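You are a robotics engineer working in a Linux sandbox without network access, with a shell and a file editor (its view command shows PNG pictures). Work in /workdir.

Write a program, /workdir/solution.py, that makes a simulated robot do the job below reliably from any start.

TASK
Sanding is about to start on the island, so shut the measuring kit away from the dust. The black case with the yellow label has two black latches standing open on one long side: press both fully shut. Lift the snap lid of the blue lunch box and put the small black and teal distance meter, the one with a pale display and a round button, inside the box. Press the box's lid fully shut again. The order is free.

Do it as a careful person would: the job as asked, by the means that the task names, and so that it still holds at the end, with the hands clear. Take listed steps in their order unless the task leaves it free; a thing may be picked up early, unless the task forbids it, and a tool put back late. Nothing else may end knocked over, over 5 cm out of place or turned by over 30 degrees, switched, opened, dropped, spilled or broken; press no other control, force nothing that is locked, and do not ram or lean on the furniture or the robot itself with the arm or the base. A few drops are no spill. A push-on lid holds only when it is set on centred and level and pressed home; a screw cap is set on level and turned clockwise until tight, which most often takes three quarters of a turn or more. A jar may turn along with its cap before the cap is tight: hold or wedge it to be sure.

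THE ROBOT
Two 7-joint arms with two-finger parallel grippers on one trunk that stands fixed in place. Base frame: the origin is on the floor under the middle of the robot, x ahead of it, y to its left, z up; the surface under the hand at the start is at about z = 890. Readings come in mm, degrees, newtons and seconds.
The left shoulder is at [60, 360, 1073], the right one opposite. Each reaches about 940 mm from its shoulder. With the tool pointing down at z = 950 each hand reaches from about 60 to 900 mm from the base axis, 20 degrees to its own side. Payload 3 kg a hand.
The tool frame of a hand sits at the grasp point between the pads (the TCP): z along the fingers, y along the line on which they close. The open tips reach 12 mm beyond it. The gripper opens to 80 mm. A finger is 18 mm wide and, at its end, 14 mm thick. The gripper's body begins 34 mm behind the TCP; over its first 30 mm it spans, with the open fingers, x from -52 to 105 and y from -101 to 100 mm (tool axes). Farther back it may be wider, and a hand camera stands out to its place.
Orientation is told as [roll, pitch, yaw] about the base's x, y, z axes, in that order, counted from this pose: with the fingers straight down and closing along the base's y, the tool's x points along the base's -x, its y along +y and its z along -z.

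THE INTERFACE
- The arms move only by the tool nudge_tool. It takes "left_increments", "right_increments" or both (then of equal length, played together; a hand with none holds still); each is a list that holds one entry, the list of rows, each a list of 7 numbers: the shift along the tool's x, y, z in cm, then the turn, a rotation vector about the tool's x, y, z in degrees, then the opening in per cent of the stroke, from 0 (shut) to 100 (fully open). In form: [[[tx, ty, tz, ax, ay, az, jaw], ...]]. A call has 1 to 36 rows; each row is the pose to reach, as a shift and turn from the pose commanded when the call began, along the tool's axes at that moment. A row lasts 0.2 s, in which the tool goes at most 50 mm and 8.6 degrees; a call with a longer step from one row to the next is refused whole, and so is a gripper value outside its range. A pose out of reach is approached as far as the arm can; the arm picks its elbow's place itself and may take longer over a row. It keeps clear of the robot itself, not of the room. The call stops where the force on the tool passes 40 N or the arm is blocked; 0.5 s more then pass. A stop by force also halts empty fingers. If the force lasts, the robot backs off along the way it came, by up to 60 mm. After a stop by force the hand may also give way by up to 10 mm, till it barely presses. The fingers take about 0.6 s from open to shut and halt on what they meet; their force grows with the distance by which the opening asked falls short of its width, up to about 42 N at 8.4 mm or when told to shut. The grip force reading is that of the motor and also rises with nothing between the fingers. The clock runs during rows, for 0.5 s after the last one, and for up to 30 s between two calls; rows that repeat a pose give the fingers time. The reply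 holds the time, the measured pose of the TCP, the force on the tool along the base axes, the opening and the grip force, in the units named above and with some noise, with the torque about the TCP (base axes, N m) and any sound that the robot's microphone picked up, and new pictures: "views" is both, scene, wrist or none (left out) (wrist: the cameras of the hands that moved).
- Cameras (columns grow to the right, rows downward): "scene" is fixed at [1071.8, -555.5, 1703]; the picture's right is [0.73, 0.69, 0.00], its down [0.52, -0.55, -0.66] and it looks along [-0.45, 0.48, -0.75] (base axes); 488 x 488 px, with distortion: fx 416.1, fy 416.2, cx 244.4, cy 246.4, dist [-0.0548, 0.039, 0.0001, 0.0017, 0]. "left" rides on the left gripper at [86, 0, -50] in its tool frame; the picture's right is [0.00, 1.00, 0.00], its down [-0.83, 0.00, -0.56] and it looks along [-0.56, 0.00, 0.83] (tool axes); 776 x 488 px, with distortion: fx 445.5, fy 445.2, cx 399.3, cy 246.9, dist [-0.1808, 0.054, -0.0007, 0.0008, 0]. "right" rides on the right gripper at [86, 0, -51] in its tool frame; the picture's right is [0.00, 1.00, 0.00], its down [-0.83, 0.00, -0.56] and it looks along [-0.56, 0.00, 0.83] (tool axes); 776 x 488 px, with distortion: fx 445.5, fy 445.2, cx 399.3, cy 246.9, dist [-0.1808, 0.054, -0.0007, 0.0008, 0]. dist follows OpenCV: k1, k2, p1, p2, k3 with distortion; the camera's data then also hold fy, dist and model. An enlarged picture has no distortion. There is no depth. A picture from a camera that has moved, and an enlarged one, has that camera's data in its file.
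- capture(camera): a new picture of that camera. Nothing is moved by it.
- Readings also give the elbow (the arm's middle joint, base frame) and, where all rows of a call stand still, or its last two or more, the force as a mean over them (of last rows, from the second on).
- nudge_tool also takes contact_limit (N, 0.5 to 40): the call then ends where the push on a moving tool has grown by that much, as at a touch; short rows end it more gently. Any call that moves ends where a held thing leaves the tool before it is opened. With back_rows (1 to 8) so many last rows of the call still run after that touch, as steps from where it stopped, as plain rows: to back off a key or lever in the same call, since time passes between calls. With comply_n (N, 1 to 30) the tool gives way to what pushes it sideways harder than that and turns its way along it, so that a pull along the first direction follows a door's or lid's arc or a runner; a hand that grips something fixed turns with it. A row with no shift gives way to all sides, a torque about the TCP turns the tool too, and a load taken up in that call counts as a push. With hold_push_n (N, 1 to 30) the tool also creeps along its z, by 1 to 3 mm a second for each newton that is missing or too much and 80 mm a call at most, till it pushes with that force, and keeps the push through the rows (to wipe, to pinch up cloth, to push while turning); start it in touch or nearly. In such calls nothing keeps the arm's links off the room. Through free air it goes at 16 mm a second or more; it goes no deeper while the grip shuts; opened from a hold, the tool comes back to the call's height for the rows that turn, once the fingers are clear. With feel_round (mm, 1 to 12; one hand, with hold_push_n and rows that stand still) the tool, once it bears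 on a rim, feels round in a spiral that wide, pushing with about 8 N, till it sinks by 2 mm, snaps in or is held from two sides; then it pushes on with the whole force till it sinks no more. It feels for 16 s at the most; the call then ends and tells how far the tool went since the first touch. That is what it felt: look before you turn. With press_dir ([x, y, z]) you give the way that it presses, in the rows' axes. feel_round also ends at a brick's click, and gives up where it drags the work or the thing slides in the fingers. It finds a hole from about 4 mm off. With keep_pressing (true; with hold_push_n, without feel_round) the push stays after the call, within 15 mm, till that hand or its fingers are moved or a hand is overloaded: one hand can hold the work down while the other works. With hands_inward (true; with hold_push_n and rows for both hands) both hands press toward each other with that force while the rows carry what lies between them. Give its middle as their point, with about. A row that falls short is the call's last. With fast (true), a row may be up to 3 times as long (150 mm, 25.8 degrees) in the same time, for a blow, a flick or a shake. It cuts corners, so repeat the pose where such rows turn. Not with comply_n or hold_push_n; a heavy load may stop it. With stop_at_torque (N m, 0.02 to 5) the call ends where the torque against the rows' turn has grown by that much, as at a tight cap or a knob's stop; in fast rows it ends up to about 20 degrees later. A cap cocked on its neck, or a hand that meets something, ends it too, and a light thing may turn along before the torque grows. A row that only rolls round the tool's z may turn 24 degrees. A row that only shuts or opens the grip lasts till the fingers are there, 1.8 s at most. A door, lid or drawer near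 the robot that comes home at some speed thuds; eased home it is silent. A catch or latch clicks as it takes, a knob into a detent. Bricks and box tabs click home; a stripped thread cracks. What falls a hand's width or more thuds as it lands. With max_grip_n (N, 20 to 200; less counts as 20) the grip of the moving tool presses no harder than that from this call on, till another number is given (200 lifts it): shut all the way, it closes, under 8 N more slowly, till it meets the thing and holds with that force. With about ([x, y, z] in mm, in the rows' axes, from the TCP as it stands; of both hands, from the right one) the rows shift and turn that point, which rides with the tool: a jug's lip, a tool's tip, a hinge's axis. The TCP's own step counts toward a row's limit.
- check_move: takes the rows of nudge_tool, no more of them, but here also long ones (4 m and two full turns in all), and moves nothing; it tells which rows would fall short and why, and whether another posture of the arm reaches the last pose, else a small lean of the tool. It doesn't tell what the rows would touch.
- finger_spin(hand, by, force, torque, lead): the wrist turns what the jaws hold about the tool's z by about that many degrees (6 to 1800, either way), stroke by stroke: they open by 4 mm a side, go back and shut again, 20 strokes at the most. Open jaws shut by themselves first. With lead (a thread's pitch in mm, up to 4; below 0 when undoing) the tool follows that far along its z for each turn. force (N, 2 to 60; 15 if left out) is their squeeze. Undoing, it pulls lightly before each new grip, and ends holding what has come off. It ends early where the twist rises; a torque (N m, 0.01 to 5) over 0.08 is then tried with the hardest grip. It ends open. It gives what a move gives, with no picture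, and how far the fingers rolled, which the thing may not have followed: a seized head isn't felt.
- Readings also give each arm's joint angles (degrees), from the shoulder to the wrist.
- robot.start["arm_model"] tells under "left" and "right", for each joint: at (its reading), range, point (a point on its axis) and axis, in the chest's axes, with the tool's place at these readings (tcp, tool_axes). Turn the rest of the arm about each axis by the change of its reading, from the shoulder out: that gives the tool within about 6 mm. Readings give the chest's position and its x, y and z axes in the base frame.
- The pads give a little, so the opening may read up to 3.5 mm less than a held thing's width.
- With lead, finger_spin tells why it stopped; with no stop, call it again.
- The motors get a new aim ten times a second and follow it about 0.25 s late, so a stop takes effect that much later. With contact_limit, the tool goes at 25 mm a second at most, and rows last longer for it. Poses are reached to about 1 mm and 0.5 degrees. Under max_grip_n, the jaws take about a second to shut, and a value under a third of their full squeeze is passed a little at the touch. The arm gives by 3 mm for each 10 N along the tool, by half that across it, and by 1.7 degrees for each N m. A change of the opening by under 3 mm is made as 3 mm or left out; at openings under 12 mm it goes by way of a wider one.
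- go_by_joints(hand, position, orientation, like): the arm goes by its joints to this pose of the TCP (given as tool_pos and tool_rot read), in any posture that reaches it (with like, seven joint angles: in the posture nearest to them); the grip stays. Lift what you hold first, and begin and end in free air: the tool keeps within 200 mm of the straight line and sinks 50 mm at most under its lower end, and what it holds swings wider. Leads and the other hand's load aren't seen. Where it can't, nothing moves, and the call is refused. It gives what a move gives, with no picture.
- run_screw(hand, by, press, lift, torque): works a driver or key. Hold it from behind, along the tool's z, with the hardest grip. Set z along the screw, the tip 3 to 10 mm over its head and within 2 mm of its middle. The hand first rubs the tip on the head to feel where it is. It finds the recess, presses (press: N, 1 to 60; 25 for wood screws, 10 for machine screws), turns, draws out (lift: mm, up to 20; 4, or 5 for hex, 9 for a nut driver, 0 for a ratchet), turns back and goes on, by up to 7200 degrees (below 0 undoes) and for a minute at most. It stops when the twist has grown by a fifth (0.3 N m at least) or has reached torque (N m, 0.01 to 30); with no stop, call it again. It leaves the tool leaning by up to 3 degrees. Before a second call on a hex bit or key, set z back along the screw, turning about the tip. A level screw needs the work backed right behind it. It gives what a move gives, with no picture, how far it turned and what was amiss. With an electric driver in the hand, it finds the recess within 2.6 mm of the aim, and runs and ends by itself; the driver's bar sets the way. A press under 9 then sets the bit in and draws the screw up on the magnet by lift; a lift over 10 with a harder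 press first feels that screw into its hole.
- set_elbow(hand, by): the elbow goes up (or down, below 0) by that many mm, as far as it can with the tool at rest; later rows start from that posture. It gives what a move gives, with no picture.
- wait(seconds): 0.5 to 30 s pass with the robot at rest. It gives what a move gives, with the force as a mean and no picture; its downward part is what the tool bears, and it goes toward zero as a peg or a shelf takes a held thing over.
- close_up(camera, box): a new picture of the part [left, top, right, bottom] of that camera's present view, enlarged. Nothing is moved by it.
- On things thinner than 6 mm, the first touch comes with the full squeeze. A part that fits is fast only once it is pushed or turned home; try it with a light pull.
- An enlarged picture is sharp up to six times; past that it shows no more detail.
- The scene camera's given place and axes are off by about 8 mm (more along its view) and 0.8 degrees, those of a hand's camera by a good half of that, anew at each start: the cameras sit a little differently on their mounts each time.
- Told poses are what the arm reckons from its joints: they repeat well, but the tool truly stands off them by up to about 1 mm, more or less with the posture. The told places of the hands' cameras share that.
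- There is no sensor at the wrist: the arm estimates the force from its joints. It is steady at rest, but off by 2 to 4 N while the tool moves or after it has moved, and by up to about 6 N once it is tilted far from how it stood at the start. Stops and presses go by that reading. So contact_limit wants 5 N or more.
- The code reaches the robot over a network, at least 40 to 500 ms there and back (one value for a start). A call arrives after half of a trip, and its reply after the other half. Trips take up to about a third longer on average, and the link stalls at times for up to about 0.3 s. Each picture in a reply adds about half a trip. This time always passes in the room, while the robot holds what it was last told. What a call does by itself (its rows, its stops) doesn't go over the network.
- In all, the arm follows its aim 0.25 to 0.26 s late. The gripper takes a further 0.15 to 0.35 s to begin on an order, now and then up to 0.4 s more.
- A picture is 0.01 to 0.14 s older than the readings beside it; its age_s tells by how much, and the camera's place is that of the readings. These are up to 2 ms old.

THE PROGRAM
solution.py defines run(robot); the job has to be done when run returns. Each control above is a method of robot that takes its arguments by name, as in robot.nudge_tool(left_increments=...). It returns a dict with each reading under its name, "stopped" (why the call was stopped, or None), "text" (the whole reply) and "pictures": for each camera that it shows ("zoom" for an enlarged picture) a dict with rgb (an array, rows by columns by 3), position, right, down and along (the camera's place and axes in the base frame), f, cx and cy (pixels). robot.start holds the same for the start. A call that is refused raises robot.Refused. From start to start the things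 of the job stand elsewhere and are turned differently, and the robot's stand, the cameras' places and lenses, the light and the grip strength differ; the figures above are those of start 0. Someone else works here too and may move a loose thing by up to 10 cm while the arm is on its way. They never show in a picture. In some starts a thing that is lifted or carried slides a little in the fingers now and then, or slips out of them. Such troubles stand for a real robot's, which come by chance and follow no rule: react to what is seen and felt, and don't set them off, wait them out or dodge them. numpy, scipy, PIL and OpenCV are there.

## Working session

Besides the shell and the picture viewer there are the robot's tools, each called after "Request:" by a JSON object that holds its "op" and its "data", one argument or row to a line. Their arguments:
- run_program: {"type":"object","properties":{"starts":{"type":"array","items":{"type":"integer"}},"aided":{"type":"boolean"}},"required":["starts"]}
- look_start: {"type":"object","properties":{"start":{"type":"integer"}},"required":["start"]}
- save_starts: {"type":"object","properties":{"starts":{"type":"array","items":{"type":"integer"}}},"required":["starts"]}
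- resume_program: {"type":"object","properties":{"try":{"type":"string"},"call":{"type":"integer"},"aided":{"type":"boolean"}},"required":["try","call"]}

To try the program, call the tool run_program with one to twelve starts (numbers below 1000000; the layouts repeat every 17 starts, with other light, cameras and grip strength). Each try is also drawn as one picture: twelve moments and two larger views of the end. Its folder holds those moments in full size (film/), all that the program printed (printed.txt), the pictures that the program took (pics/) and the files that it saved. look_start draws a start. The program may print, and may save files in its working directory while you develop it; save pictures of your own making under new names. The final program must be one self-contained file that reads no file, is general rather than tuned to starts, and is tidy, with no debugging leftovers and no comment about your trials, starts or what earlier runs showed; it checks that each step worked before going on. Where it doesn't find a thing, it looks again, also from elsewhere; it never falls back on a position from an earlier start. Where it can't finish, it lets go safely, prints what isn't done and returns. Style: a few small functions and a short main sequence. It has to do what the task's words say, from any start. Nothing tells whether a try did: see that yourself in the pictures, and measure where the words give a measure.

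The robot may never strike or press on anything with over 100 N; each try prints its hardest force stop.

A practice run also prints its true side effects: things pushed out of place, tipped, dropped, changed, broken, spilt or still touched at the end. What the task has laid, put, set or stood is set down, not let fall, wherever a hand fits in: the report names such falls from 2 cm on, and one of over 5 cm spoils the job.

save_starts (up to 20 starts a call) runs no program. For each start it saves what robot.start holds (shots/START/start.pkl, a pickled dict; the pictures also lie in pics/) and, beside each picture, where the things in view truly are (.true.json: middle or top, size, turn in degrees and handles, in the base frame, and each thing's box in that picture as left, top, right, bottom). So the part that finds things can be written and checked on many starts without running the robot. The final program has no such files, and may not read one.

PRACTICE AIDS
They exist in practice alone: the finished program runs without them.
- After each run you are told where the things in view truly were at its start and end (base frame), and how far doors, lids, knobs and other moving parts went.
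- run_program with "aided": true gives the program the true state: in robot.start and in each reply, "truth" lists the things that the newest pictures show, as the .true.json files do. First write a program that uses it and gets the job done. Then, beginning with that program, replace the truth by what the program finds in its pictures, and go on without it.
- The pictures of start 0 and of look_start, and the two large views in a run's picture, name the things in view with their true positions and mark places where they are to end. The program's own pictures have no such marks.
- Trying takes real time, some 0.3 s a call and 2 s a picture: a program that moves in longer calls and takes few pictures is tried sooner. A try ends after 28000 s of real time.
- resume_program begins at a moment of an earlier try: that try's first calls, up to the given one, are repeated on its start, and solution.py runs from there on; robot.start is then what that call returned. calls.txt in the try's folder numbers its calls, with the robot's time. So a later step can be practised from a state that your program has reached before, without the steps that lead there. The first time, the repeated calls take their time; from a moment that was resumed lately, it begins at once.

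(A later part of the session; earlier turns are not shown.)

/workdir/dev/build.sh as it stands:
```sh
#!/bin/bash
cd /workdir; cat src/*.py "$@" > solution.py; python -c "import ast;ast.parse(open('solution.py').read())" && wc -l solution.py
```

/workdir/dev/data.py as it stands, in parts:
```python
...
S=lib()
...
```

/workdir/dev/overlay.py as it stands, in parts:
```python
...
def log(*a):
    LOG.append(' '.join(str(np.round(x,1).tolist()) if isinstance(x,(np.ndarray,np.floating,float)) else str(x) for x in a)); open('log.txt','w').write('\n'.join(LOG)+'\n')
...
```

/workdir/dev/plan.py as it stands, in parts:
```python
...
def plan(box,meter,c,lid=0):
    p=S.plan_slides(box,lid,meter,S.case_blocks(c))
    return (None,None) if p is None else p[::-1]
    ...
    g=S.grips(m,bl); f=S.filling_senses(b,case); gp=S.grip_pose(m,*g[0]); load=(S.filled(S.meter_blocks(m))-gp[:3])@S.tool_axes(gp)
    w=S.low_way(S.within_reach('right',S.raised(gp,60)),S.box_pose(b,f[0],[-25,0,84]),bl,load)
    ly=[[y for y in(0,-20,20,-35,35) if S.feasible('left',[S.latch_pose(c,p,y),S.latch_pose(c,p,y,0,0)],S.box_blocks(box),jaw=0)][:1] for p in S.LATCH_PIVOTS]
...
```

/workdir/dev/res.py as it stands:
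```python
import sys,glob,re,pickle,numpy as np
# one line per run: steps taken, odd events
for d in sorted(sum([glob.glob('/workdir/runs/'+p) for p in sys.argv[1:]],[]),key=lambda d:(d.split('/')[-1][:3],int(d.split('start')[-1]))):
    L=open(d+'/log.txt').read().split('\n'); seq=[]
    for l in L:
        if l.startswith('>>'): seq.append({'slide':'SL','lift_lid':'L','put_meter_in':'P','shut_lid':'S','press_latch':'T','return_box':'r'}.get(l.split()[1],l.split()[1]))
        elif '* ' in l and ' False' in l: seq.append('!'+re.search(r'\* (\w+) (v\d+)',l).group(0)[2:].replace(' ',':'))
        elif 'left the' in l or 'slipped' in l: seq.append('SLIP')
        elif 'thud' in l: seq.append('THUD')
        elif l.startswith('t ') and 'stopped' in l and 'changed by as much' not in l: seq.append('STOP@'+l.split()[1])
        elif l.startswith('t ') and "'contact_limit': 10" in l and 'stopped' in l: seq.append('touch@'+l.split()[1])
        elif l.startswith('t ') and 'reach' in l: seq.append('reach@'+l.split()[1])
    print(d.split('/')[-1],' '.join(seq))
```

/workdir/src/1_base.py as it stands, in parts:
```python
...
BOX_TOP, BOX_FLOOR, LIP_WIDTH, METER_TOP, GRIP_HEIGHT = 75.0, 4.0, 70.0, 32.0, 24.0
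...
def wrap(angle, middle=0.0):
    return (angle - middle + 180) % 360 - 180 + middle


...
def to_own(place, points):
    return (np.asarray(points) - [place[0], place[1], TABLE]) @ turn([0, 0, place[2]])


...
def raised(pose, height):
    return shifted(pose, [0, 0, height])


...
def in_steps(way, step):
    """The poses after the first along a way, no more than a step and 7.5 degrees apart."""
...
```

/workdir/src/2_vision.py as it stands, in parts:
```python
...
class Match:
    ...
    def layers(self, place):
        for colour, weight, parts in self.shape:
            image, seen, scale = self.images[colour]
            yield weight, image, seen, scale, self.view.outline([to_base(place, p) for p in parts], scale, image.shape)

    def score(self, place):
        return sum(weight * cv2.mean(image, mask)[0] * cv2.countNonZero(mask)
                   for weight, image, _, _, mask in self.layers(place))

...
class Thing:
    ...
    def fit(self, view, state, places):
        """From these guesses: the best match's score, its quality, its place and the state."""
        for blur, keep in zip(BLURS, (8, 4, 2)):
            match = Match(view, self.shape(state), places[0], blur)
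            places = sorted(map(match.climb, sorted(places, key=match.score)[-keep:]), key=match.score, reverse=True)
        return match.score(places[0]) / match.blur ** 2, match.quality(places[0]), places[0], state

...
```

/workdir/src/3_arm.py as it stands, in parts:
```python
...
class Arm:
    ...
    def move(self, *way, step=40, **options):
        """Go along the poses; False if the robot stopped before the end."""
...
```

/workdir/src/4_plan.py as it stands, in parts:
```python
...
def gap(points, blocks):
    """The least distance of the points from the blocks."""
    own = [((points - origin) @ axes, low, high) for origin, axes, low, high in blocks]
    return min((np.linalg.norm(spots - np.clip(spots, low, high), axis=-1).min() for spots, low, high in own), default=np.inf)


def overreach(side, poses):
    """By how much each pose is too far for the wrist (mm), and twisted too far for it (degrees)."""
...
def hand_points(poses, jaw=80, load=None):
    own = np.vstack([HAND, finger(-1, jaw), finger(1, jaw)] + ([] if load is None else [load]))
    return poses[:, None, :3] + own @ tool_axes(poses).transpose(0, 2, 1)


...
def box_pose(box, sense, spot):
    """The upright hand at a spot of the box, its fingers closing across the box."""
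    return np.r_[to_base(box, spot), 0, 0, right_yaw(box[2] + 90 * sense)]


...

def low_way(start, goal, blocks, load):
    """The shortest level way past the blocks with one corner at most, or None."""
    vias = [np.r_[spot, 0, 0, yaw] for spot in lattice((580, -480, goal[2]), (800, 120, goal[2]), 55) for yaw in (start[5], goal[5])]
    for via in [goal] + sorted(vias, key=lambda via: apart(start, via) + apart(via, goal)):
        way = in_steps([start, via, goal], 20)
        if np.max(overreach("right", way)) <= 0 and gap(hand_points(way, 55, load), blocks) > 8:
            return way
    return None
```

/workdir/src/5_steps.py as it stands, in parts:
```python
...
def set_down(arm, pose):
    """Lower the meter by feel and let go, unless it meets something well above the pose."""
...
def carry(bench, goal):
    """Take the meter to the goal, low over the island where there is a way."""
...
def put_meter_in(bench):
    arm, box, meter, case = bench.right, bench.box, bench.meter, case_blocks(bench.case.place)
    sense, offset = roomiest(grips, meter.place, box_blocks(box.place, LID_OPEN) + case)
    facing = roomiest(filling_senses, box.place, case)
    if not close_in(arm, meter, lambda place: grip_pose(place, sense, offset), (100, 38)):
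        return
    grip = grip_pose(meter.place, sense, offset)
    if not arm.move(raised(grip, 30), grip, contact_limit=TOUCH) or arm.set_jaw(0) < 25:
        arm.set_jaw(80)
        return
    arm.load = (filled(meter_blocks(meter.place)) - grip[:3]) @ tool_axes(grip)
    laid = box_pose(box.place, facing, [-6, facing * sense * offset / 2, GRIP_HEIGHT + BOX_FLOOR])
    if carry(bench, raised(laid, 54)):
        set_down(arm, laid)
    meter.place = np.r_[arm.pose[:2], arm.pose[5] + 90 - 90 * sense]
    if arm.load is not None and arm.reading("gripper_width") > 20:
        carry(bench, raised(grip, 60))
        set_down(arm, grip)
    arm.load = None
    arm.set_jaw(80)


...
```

View /workdir/dev/m.png

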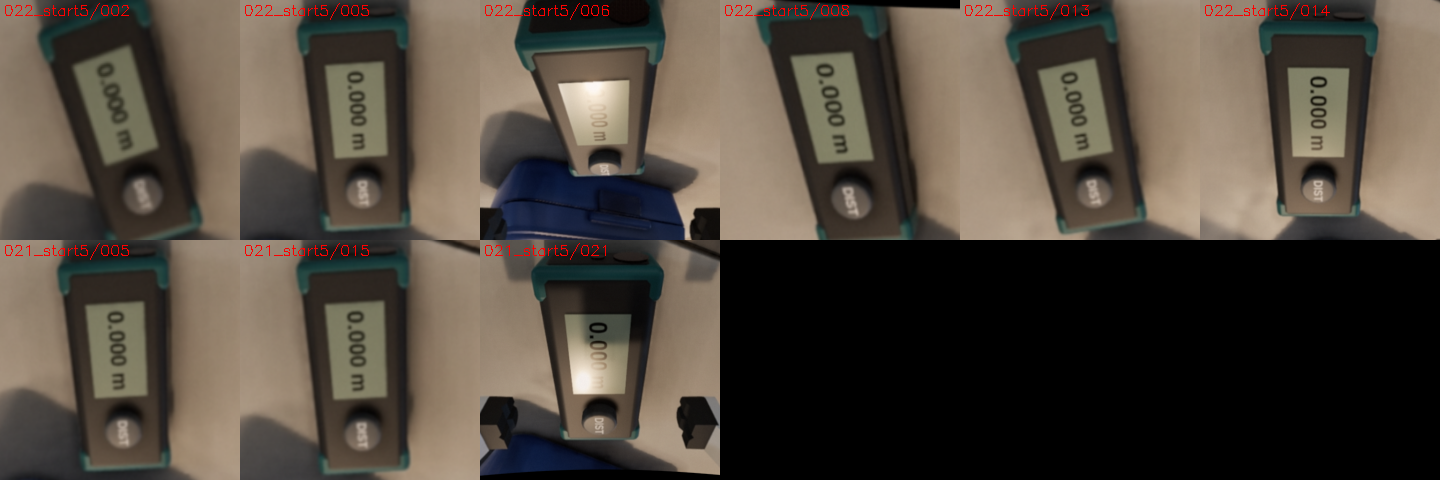

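```bash
cd /workdir && python - <<'E'
def sub(f,a,b,n=1):
    s=open(f).read(); assert s.count(a)==n,(f,a,s.count(a)); open(f,'w').write(s.replace(a,b))
V,P,T='src/2_vision.py','src/4_plan.py','src/5_steps.py'
s=open(P).read(); a=s.index('def low_way')
s=s[:a]+'''def low_way(start, goal, blocks, load):
    """The shortest level way past the blocks, straight or by a lane across the island, or None."""
    def corner(x, y, end):
        return np.r_[x, y, goal[2], end[3:]]

    ways = [[start, corner(x, y, end), goal] for x in range(580, 801, 55) for y in range(-480, 121, 55) for end in (start, goal)]
    ways += [[start, corner(x, start[1], goal), corner(x, goal[1] - y, goal), goal] for x in range(580, 801, 20) for y in (0, 30)]
    for way in [[start, goal]] + sorted(ways, key=lambda way: sum(map(apart, way, way[1:]))):
        poses = in_steps(way, 20)
        if np.max(overreach("right", poses)) <= 0 and gap(hand_points(poses, 55, load), blocks) > 8:
            return poses
    return None


'''
open(P,'w').write(s)
sub(T,'''    laid = box_pose(box.place, facing, [-6, facing * sense * offset / 2, GRIP_HEIGHT + BOX_FLOOR])
    if carry(bench, raised(laid, 54)):
        set_down(arm, laid)
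''','''    aside = facing * sense * offset / 2
    laid = box_pose(box.place, facing, [-6, aside, GRIP_HEIGHT + BOX_FLOOR])
    if carry(bench, box_pose(box.place, facing, [-25, aside, GRIP_HEIGHT + 58])) and arm.move(raised(laid, 48)):
        set_down(arm, laid)
''')
sub(V,'''        return sum(weight * cv2.mean(image, mask)[0] * cv2.countNonZero(mask)
                   for weight, image, _, _, mask in self.layers(place))''','''        return sum(weight * cv2.mean(image, mask)[0] * cv2.countNonZero(mask) / (self.blur * scale) ** 2
                   for weight, image, _, scale, mask in self.layers(place))''')
sub(V,'match.score(places[0]) / match.blur ** 2','match.score(places[0])')
sub('dev/plan.py','[-25,0,84]','[-25,0,82]'); sub('dev/plan.py','S.raised(gp,60)','S.raised(gp,58)')
E
dev/build.sh dev/overlay.py; cd dev; python plan.py | cut -d' ' -f1,14- | tr '\n' ';'
```

```text
939 solution.py
0 grip (1, 0) 5 low 12 latch [[0], [0]] 0.2;1 (1, 0) 10 low 16 latch [[0], [0]] 0.2;2 grip (1, 0) 5 low 15 latch [[0], [0]] 0.1;3 grip (-1, 0) 10 low 14 latch [[0], [0]] 0.1;4 [1, -1] grip (1, 0) 6 low 14 latch [[0], [0]] 2.7;5 (1, 0) 10 low 10 latch [[0], [0]] 0.3;6 (1, -15) 4 low 19 latch [[0], [0]] 0.2;7 (1, 0) 5 low 13 latch [[0], [0]] 0.1;8 grip (-1, 0) 7 low None latch [[0], [0]] 0.8;9 grip (1, 0) 10 low 24 latch [[0], [0]] 0.2;10 (-1, 0) 8 low 15 latch [[0], [0]] 0.1;11 (-1, 0) 10 low 10 latch [[0], [0]] 0.4;12 (-1, 0) 5 low 14 latch [[0], [0]] 0.1;13 (-1, 0) 8 low 15 latch [[0], [0]] 0.1;14 grip (1, 0) 5 low 34 latch [[0], [0]] 0.6;15 grip (1, 0) 5 low 15 latch [[0], [0]] 0.8;16 (-1, 0) 10 low 14 latch [[0], [0]] 0.1;
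```

Request:
{"op": "run_program", "data": {
  "starts": [12,13,14,15,16,20,22,28],
  "aided": true
}}

```text
start 12: the program ran to its end; ended at 201 s after 80 calls; force stops 0; side effects: none; picture: runs/023_start12/film.png
truly, at the start (base frame, mm): laser case left latch middle [673.0, 221.0, 942.0], turned to 70.0 degrees (shut 0.0, open 70.0); laser case right latch middle [673.0, 59.0, 942.0], turned to 70.0 degrees (shut 0.0, open 70.0); lunch box lid middle [754.0, -284.0, 957.0], turned to -0.0 degrees (shut 0.0, open 105.0); distance meter middle [560.0, -74.0, 906.0], turned -96.0 degrees; lunch box middle [756.0, -286.0, 911.0], turned -142.0 degrees; laser case lid middle [800.0, 140.0, 986.0], turned to -0.0 degrees (shut 0.0, open 105.0); laser case middle [786.0, 140.0, 922.0], turned -90.0 degrees; distance meter measure button middle [557.0, -104.0, 926.0], slid to -0.0 (shut 0.0, open 4.0)
truly, at the end (base frame, mm): laser case left latch middle [693.0, 221.0, 956.0], turned to 0.1 degrees (shut 0.0, open 70.0); laser case right latch middle [693.0, 59.0, 956.0], turned to 0.1 degrees (shut 0.0, open 70.0); lunch box lid middle [755.0, -285.0, 957.0], turned to -0.0 degrees (shut 0.0, open 105.0); lunch box middle [757.0, -287.0, 911.0], turned -142.0 degrees
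truly, parts that move: laser case left latch turns from 0 (shut) to 70 (open) degrees: 70 at the start, 0.1 to 70 on the way, 0.1 at the end; laser case right latch turns from 0 (shut) to 70 (open) degrees: 70 at the start, 0.1 to 70 on the way, 0.1 at the end; lunch box lid turns from 0 (shut) to 105 (open) degrees: -0 at the start, -0 to 105 on the way, -0 at the end; laser case lid turns from 0 (shut) to 105 (open) degrees: -0 at the start, -0 to -0 on the way, -0 at the end; distance meter measure button slides from 0 (shut) to 4 (open) mm: -0 at the start, -0 to -0 on the way, -0 at the end; third gable blank hole mark slides from 0 (shut) to 9 (open) mm: 0 at the start, 0 to 0 on the way, 0 at the end; yellow tape measure hook slides from 0 (shut) to 75 (open) mm: -0 at the start, -0 to -0 on the way, -0 at the end; first island cupboard left door turns from 0 (shut) to 88 (open) degrees: 0 at the start, 0 to 0 on the way, 0 at the end

start 13: the program ran to its end; ended at 200 s after 80 calls; force stops 0; side effects: none; picture: runs/023_start13/film.png
truly, at the start (base frame, mm): laser case left latch middle [673.0, 221.0, 942.0], turned to 70.0 degrees (shut 0.0, open 70.0); laser case right latch middle [673.0, 59.0, 942.0], turned to 70.0 degrees (shut 0.0, open 70.0); lunch box lid middle [774.0, -297.0, 957.0], turned to -0.0 degrees (shut 0.0, open 105.0); distance meter middle [594.0, -53.0, 906.0], turned -68.0 degrees; lunch box middle [775.0, -299.0, 911.0], turned -150.0 degrees; laser case lid middle [800.0, 140.0, 986.0], turned to -0.0 degrees (shut 0.0, open 105.0); distance meter measure button middle [605.0, -81.0, 926.0], slid to -0.0 (shut 0.0, open 4.0); laser case middle [786.0, 140.0, 922.0], turned -90.0 degrees
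truly, at the end (base frame, mm): laser case left latch middle [693.0, 221.0, 956.0], turned to 0.0 degrees (shut 0.0, open 70.0); laser case right latch middle [693.0, 59.0, 956.0], turned to 0.1 degrees (shut 0.0, open 70.0); lunch box lid middle [770.0, -296.0, 957.0], turned to -0.0 degrees (shut 0.0, open 105.0); lunch box middle [772.0, -298.0, 911.0], turned -150.0 degrees
truly, parts that move: laser case left latch turns from 0 (shut) to 70 (open) degrees: 70 at the start, 0 to 70 on the way, 0 at the end; laser case right latch turns from 0 (shut) to 70 (open) degrees: 70 at the start, 0.1 to 70 on the way, 0.1 at the end; lunch box lid turns from 0 (shut) to 105 (open) degrees: -0 at the start, -0 to 105 on the way, -0 at the end; laser case lid turns from 0 (shut) to 105 (open) degrees: -0 at the start, -0 to -0 on the way, -0 at the end; distance meter measure button slides from 0 (shut) to 4 (open) mm: -0 at the start, -0 to -0 on the way, -0 at the end; third gable blank hole mark slides from 0 (shut) to 9 (open) mm: 0 at the start, 0 to 0 on the way, 0 at the end; yellow tape measure hook slides from 0 (shut) to 75 (open) mm: -0 at the start, -0 to -0 on the way, -0 at the end; first island cupboard left door turns from 0 (shut) to 88 (open) degrees: 0 at the start, 0 to 0 on the way, 0 at the end

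start 14: the program ran to its end; ended at 201 s after 81 calls; force stops 0; side effects: none; picture: runs/023_start14/film.png
truly, at the start (base frame, mm): laser case left latch middle [673.0, 221.0, 942.0], turned to 70.0 degrees (shut 0.0, open 70.0); laser case right latch middle [673.0, 59.0, 942.0], turned to 70.0 degrees (shut 0.0, open 70.0); lunch box lid middle [788.0, -394.0, 957.0], turned to -0.0 degrees (shut 0.0, open 105.0); distance meter middle [758.0, -112.0, 906.0], turned 52.0 degrees; lunch box middle [788.0, -391.0, 911.0], turned -5.0 degrees; laser case lid middle [800.0, 140.0, 986.0], turned to -0.0 degrees (shut 0.0, open 105.0); laser case middle [786.0, 140.0, 922.0], turned -90.0 degrees; distance meter measure button middle [776.0, -88.0, 926.0], slid to -0.0 (shut 0.0, open 4.0)
truly, at the end (base frame, mm): laser case left latch middle [693.0, 221.0, 956.0], turned to 0.0 degrees (shut 0.0, open 70.0); laser case right latch middle [693.0, 59.0, 956.0], turned to 0.1 degrees (shut 0.0, open 70.0); lunch box lid middle [787.0, -397.0, 957.0], turned to -0.0 degrees (shut 0.0, open 105.0); lunch box middle [787.0, -394.0, 911.0], turned -5.0 degrees
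truly, parts that move: laser case left latch turns from 0 (shut) to 70 (open) degrees: 70 at the start, 0 to 70 on the way, 0 at the end; laser case right latch turns from 0 (shut) to 70 (open) degrees: 70 at the start, 0.1 to 70 on the way, 0.1 at the end; lunch box lid turns from 0 (shut) to 105 (open) degrees: -0 at the start, -0 to 105 on the way, -0 at the end; laser case lid turns from 0 (shut) to 105 (open) degrees: -0 at the start, -0 to -0 on the way, -0 at the end; distance meter measure button slides from 0 (shut) to 4 (open) mm: -0 at the start, -0 to -0 on the way, -0 at the end; third gable blank hole mark slides from 0 (shut) to 9 (open) mm: 0 at the start, 0 to 0 on the way, 0 at the end; yellow tape measure hook slides from 0 (shut) to 75 (open) mm: -0 at the start, -0 to -0 on the way, -0 at the end; second gable blank hole mark slides from 0 (shut) to 9 (open) mm: 0 at the start, 0 to 0 on the way, 0 at the end

start 15: the program ran to its end; ended at 224 s after 92 calls; force stops 0; side effects: none; picture: runs/023_start15/film.png
truly, at the start (base frame, mm): laser case left latch middle [673.0, 171.0, 942.0], turned to 70.0 degrees (shut 0.0, open 70.0); laser case right latch middle [673.0, 9.0, 942.0], turned to 70.0 degrees (shut 0.0, open 70.0); lunch box lid middle [640.0, -333.0, 957.0], turned to -0.0 degrees (shut 0.0, open 105.0); distance meter middle [707.0, -126.0, 906.0], turned 46.0 degrees; lunch box middle [639.0, -330.0, 911.0], turned 23.0 degrees; laser case lid middle [800.0, 90.0, 986.0], turned to -0.0 degrees (shut 0.0, open 105.0); laser case middle [786.0, 90.0, 922.0], turned -90.0 degrees
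truly, at the end (base frame, mm): laser case left latch middle [693.0, 171.0, 956.0], turned to 0.0 degrees (shut 0.0, open 70.0); laser case right latch middle [693.0, 9.0, 956.0], turned to 0.1 degrees (shut 0.0, open 70.0); lunch box lid middle [638.0, -333.0, 957.0], turned to -0.0 degrees (shut 0.0, open 105.0); lunch box middle [637.0, -331.0, 911.0], turned 24.0 degrees
truly, parts that move: laser case left latch turns from 0 (shut) to 70 (open) degrees: 70 at the start, 0 to 70 on the way, 0 at the end; laser case right latch turns from 0 (shut) to 70 (open) degrees: 70 at the start, 0.1 to 70 on the way, 0.1 at the end; lunch box lid turns from 0 (shut) to 105 (open) degrees: -0 at the start, -0 to 105 on the way, -0 at the end; laser case lid turns from 0 (shut) to 105 (open) degrees: -0 at the start, -0 to -0 on the way, -0 at the end; distance meter measure button slides from 0 (shut) to 4 (open) mm: -0 at the start, -0 to -0 on the way, -0 at the end; third gable blank hole mark slides from 0 (shut) to 9 (open) mm: 0 at the start, 0 to 0 on the way, 0 at the end; second gable blank hole mark slides from 0 (shut) to 9 (open) mm: 0 at the start, 0 to 0 on the way, 0 at the end; first gable blank hole mark slides from 0 (shut) to 9 (open) mm: 0 at the start, 0 to 0 on the way, 0 at the end

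start 16: the program ran to its end; ended at 212 s after 80 calls; force stops 0; side effects: none; picture: runs/023_start16/film.png
truly, at the start (base frame, mm): laser case left latch middle [673.0, 171.0, 942.0], turned to 70.0 degrees (shut 0.0, open 70.0); laser case right latch middle [673.0, 9.0, 942.0], turned to 70.0 degrees (shut 0.0, open 70.0); lunch box lid middle [664.0, -397.0, 957.0], turned to -0.0 degrees (shut 0.0, open 105.0); distance meter middle [664.0, -194.0, 906.0], turned -56.0 degrees; lunch box middle [665.0, -399.0, 911.0], turned -156.0 degrees; distance meter measure button middle [681.0, -219.0, 926.0], slid to -0.0 (shut 0.0, open 4.0); laser case lid middle [800.0, 90.0, 986.0], turned to -0.0 degrees (shut 0.0, open 105.0); laser case middle [786.0, 90.0, 922.0], turned -90.0 degrees
truly, at the end (base frame, mm): laser case left latch middle [693.0, 171.0, 956.0], turned to 0.0 degrees (shut 0.0, open 70.0); laser case right latch middle [693.0, 9.0, 956.0], turned to 0.1 degrees (shut 0.0, open 70.0); lunch box lid middle [665.0, -398.0, 957.0], turned to -0.0 degrees (shut 0.0, open 105.0); lunch box middle [666.0, -400.0, 911.0], turned -156.0 degrees
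truly, parts that move: laser case left latch turns from 0 (shut) to 70 (open) degrees: 70 at the start, 0 to 70 on the way, 0 at the end; laser case right latch turns from 0 (shut) to 70 (open) degrees: 70 at the start, 0.1 to 70 on the way, 0.1 at the end; lunch box lid turns from 0 (shut) to 105 (open) degrees: -0 at the start, -0 to 105 on the way, -0 at the end; distance meter measure button slides from 0 (shut) to 4 (open) mm: -0 at the start, -0 to -0 on the way, -0 at the end; laser case lid turns from 0 (shut) to 105 (open) degrees: -0 at the start, -0 to -0 on the way, -0 at the end; third gable blank hole mark slides from 0 (shut) to 9 (open) mm: 0 at the start, 0 to 0 on the way, 0 at the end; first island cupboard left door turns from 0 (shut) to 88 (open) degrees: 0 at the start, 0 to 0 on the way, 0 at the end; second gable blank hole mark slides from 0 (shut) to 9 (open) mm: 0 at the start, 0 to 0 on the way, 0 at the end

start 20: the program ran to its end; ended at 206 s after 81 calls; force stops 0; side effects: none; picture: runs/023_start20/film.png
truly, at the start (base frame, mm): laser case left latch middle [673.0, 221.0, 942.0], turned to 70.0 degrees (shut 0.0, open 70.0); laser case right latch middle [673.0, 59.0, 942.0], turned to 70.0 degrees (shut 0.0, open 70.0); lunch box lid middle [776.0, -341.0, 957.0], turned to -0.0 degrees (shut 0.0, open 105.0); distance meter middle [592.0, -226.0, 906.0], turned 165.0 degrees; lunch box middle [779.0, -341.0, 911.0], turned -97.0 degrees; laser case lid middle [800.0, 140.0, 986.0], turned to -0.0 degrees (shut 0.0, open 105.0); distance meter measure button middle [563.0, -218.0, 926.0], slid to -0.0 (shut 0.0, open 4.0); laser case middle [786.0, 140.0, 922.0], turned -90.0 degrees
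truly, at the end (base frame, mm): laser case left latch middle [693.0, 221.0, 956.0], turned to 0.0 degrees (shut 0.0, open 70.0); laser case right latch middle [693.0, 59.0, 956.0], turned to 0.1 degrees (shut 0.0, open 70.0); lunch box lid middle [779.0, -342.0, 957.0], turned to -0.0 degrees (shut 0.0, open 105.0); lunch box middle [781.0, -343.0, 911.0], turned -97.0 degrees
truly, parts that move: laser case left latch turns from 0 (shut) to 70 (open) degrees: 70 at the start, 0 to 70 on the way, 0 at the end; laser case right latch turns from 0 (shut) to 70 (open) degrees: 70 at the start, 0.1 to 70 on the way, 0.1 at the end; lunch box lid turns from 0 (shut) to 105 (open) degrees: -0 at the start, -0 to 105 on the way, -0 at the end; laser case lid turns from 0 (shut) to 105 (open) degrees: -0 at the start, -0 to -0 on the way, -0 at the end; distance meter measure button slides from 0 (shut) to 4 (open) mm: -0 at the start, -0 to -0 on the way, -0 at the end; third gable blank hole mark slides from 0 (shut) to 9 (open) mm: 0 at the start, 0 to 0 on the way, 0 at the end; yellow tape measure hook slides from 0 (shut) to 75 (open) mm: -0 at the start, -0 to -0 on the way, -0 at the end; first island cupboard left door turns from 0 (shut) to 88 (open) degrees: 0 at the start, 0 to 0 on the way, 0 at the end

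start 22: the program ran to its end; ended at 250 s after 93 calls; force stops 0; side effects: none; picture: runs/023_start22/film.png
truly, at the start (base frame, mm): laser case left latch middle [673.0, 271.0, 942.0], turned to 70.0 degrees (shut 0.0, open 70.0); laser case right latch middle [673.0, 109.0, 942.0], turned to 70.0 degrees (shut 0.0, open 70.0); lunch box lid middle [793.0, -187.0, 957.0], turned to -0.0 degrees (shut 0.0, open 105.0); distance meter middle [613.0, -215.0, 906.0], turned 18.0 degrees; lunch box middle [796.0, -188.0, 911.0], turned -108.0 degrees; distance meter measure button middle [641.0, -206.0, 926.0], slid to -0.0 (shut 0.0, open 4.0); laser case lid middle [800.0, 190.0, 986.0], turned to -0.0 degrees (shut 0.0, open 105.0); laser case middle [786.0, 190.0, 922.0], turned -90.0 degrees
truly, at the end (base frame, mm): laser case left latch middle [693.0, 271.0, 956.0], turned to 0.0 degrees (shut 0.0, open 70.0); laser case right latch middle [693.0, 109.0, 956.0], turned to 0.1 degrees (shut 0.0, open 70.0); lunch box lid middle [790.0, -186.0, 957.0], turned to -0.0 degrees (shut 0.0, open 105.0); lunch box middle [793.0, -187.0, 911.0], turned -109.0 degrees
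truly, parts that move: laser case left latch turns from 0 (shut) to 70 (open) degrees: 70 at the start, 0 to 70 on the way, 0 at the end; laser case right latch turns from 0 (shut) to 70 (open) degrees: 70 at the start, 0.1 to 70 on the way, 0.1 at the end; lunch box lid turns from 0 (shut) to 105 (open) degrees: -0 at the start, -0 to 105 on the way, -0 at the end; distance meter measure button slides from 0 (shut) to 4 (open) mm: -0 at the start, -0 to -0 on the way, -0 at the end; laser case lid turns from 0 (shut) to 105 (open) degrees: -0 at the start, -0 to -0 on the way, -0 at the end; third gable blank hole mark slides from 0 (shut) to 9 (open) mm: 0 at the start, 0 to 0 on the way, 0 at the end; yellow tape measure hook slides from 0 (shut) to 75 (open) mm: -0 at the start, -0 to -0 on the way, -0 at the end; first island cupboard left door turns from 0 (shut) to 88 (open) degrees: 0 at the start, 0 to 0 on the way, 0 at the end

start 28: the program ran to its end; ended at 227 s after 95 calls; force stops 0; side effects: none; picture: runs/023_start28/film.png
truly, at the start (base frame, mm): laser case left latch middle [673.0, 221.0, 942.0], turned to 70.0 degrees (shut 0.0, open 70.0); laser case right latch middle [673.0, 59.0, 942.0], turned to 70.0 degrees (shut 0.0, open 70.0); lunch box lid middle [769.0, -118.0, 957.0], turned to -0.0 degrees (shut 0.0, open 105.0); distance meter middle [730.0, -282.0, 906.0], turned -167.0 degrees; lunch box middle [772.0, -118.0, 911.0], turned -93.0 degrees; distance meter measure button middle [701.0, -289.0, 926.0], slid to -0.0 (shut 0.0, open 4.0)
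truly, at the end (base frame, mm): laser case left latch middle [693.0, 221.0, 956.0], turned to 0.0 degrees (shut 0.0, open 70.0); laser case right latch middle [693.0, 59.0, 956.0], turned to 0.1 degrees (shut 0.0, open 70.0); lunch box lid middle [768.0, -117.0, 957.0], turned to -0.0 degrees (shut 0.0, open 105.0); lunch box middle [770.0, -117.0, 911.0], turned -93.0 degrees
truly, parts that move: laser case left latch turns from 0 (shut) to 70 (open) degrees: 70 at the start, 0 to 70 on the way, 0 at the end; laser case right latch turns from 0 (shut) to 70 (open) degrees: 70 at the start, 0.1 to 70 on the way, 0.1 at the end; lunch box lid turns from 0 (shut) to 105 (open) degrees: -0 at the start, -0 to 105 on the way, -0 at the end; distance meter measure button slides from 0 (shut) to 4 (open) mm: -0 at the start, -0 to -0 on the way, -0 at the end; laser case lid turns from 0 (shut) to 105 (open) degrees: -0 at the start, -0 to -0 on the way, -0 at the end; third gable blank hole mark slides from 0 (shut) to 9 (open) mm: 0 at the start, 0 to 0 on the way, 0 at the end; yellow tape measure hook slides from 0 (shut) to 75 (open) mm: -0 at the start, -0 to -0 on the way, -0 at the end; second gable blank hole mark slides from 0 (shut) to 9 (open) mm: 0 at the start, 0 to 0 on the way, 0 at the end
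```

```bash
cd /workdir && cp -r src dev/src_v1 && python dev/res.py '023_*'; cd dev; cat > d3.py <<'E'
from data import *
import re
for d in sorted(sum([glob.glob('/workdir/runs/'+p) for p in sys.argv[1:]],[])):
    L=open(d+'/log.txt').read().split('\n'); out=[]; input_=False
    for i,l in enumerate(L):
        if l.startswith('>>'): input_='put_meter_in' in l
        if input_ and "'contact_limit': 6}" in l:
            aim=eval(re.search(r'aim (\[.*?\])',l).group(1)); err=eval(re.search(r'err (\[.*?\])',l).group(1))
            nxt=next(x for x in L[i:] if x.strip().startswith('view')); t=eval(nxt[nxt.index('{'):])
            out.append((round(aim[2]+err[2],1),np.round(S.to_own(np.array(t['meter']),[*aim[:2],0])[:2]).tolist(),round(S.wrap(2*(t['meter'][2]-aim[5]))/2),t['meter_z'],re.search(r' w (\S+ \S+)',l).group(1)))
    print(d.split('/')[-1],out[:2])
E
python d3.py '014_*' '02[013]_*'
```

```text
023_start12 L P S r T T
023_start13 L P S r T T
023_start14 L P S r T T
023_start15 SL L P S r T T
023_start16 L P S r T T
023_start20 L P S r T T
023_start22 SL L P S r T T
023_start28 SL L P S r T T
014_start0 [(918.6, [1.0, 0.0], 0, 910.0, '54.8 42.1')]
014_start1 [(918.2, [0.0, -1.0], 1, 910.0, '55.0 33.4')]
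014_start4 [(918.1, [-1.0, 1.0], 0, 910.0, '54.8 36.1')]
020_start1 [(917.6, [-0.0, -1.0], 0, 910.0, '54.7 32.5')]
020_start4 [(918.0, [1.0, 0.0], 0, 910.0, '54.8 36.1')]
020_start8 [(917.8, [-1.0, -0.0], 0, 910.0, '54.8 23.2')]
021_start10 [(917.9, [-1.0, 0.0], 1, 910.0, '54.8 41.7')]
021_start11 []
021_start2 [(917.6, [-1.0, 1.0], -1, 910.0, '54.7 32.8')]
021_start3 [(917.6, [-0.0, -1.0], -1, 910.0, '54.9 26.0')]
021_start5 [(914.0, [-2.0, -1.0], 0, 906.0, '54.7 40.8'), (913.7, [-1.0, -1.0], 0, 906.0, '54.7 41.4')]
021_start6 [(914.0, [-13.0, -0.0], 0, 906.0, '54.7 31.2'), (914.2, [-13.0, -0.0], 0, 906.0, '54.7 30.9')]
021_start7 [(918.1, [2.0, 0.0], 0, 910.0, '54.9 27.6')]
021_start9 [(918.0, [2.0, 1.0], -1, 910.0, '54.7 43.9')]
023_start12 [(918.4, [1.0, 1.0], 1, 910.0, '54.8 39.0')]
023_start13 [(917.8, [-4.0, -0.0], -1, 910.0, '55.0 24.1')]
023_start14 [(917.8, [-2.0, 0.0], -1, 910.0, '54.8 35.9')]
023_start15 [(918.2, [1.0, -0.0], 0, 910.0, '54.7 43.8')]
023_start16 [(917.8, [-4.0, 1.0], 0, 910.0, '54.9 32.1')]
023_start20 [(918.1, [1.0, -1.0], 0, 910.0, '54.8 42.9')]
023_start22 [(918.1, [2.0, 0.0], 0, 910.0, '54.9 21.6')]
023_start28 [(917.9, [31.0, -0.0], -1, 910.0, '54.9 28.6')]
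```

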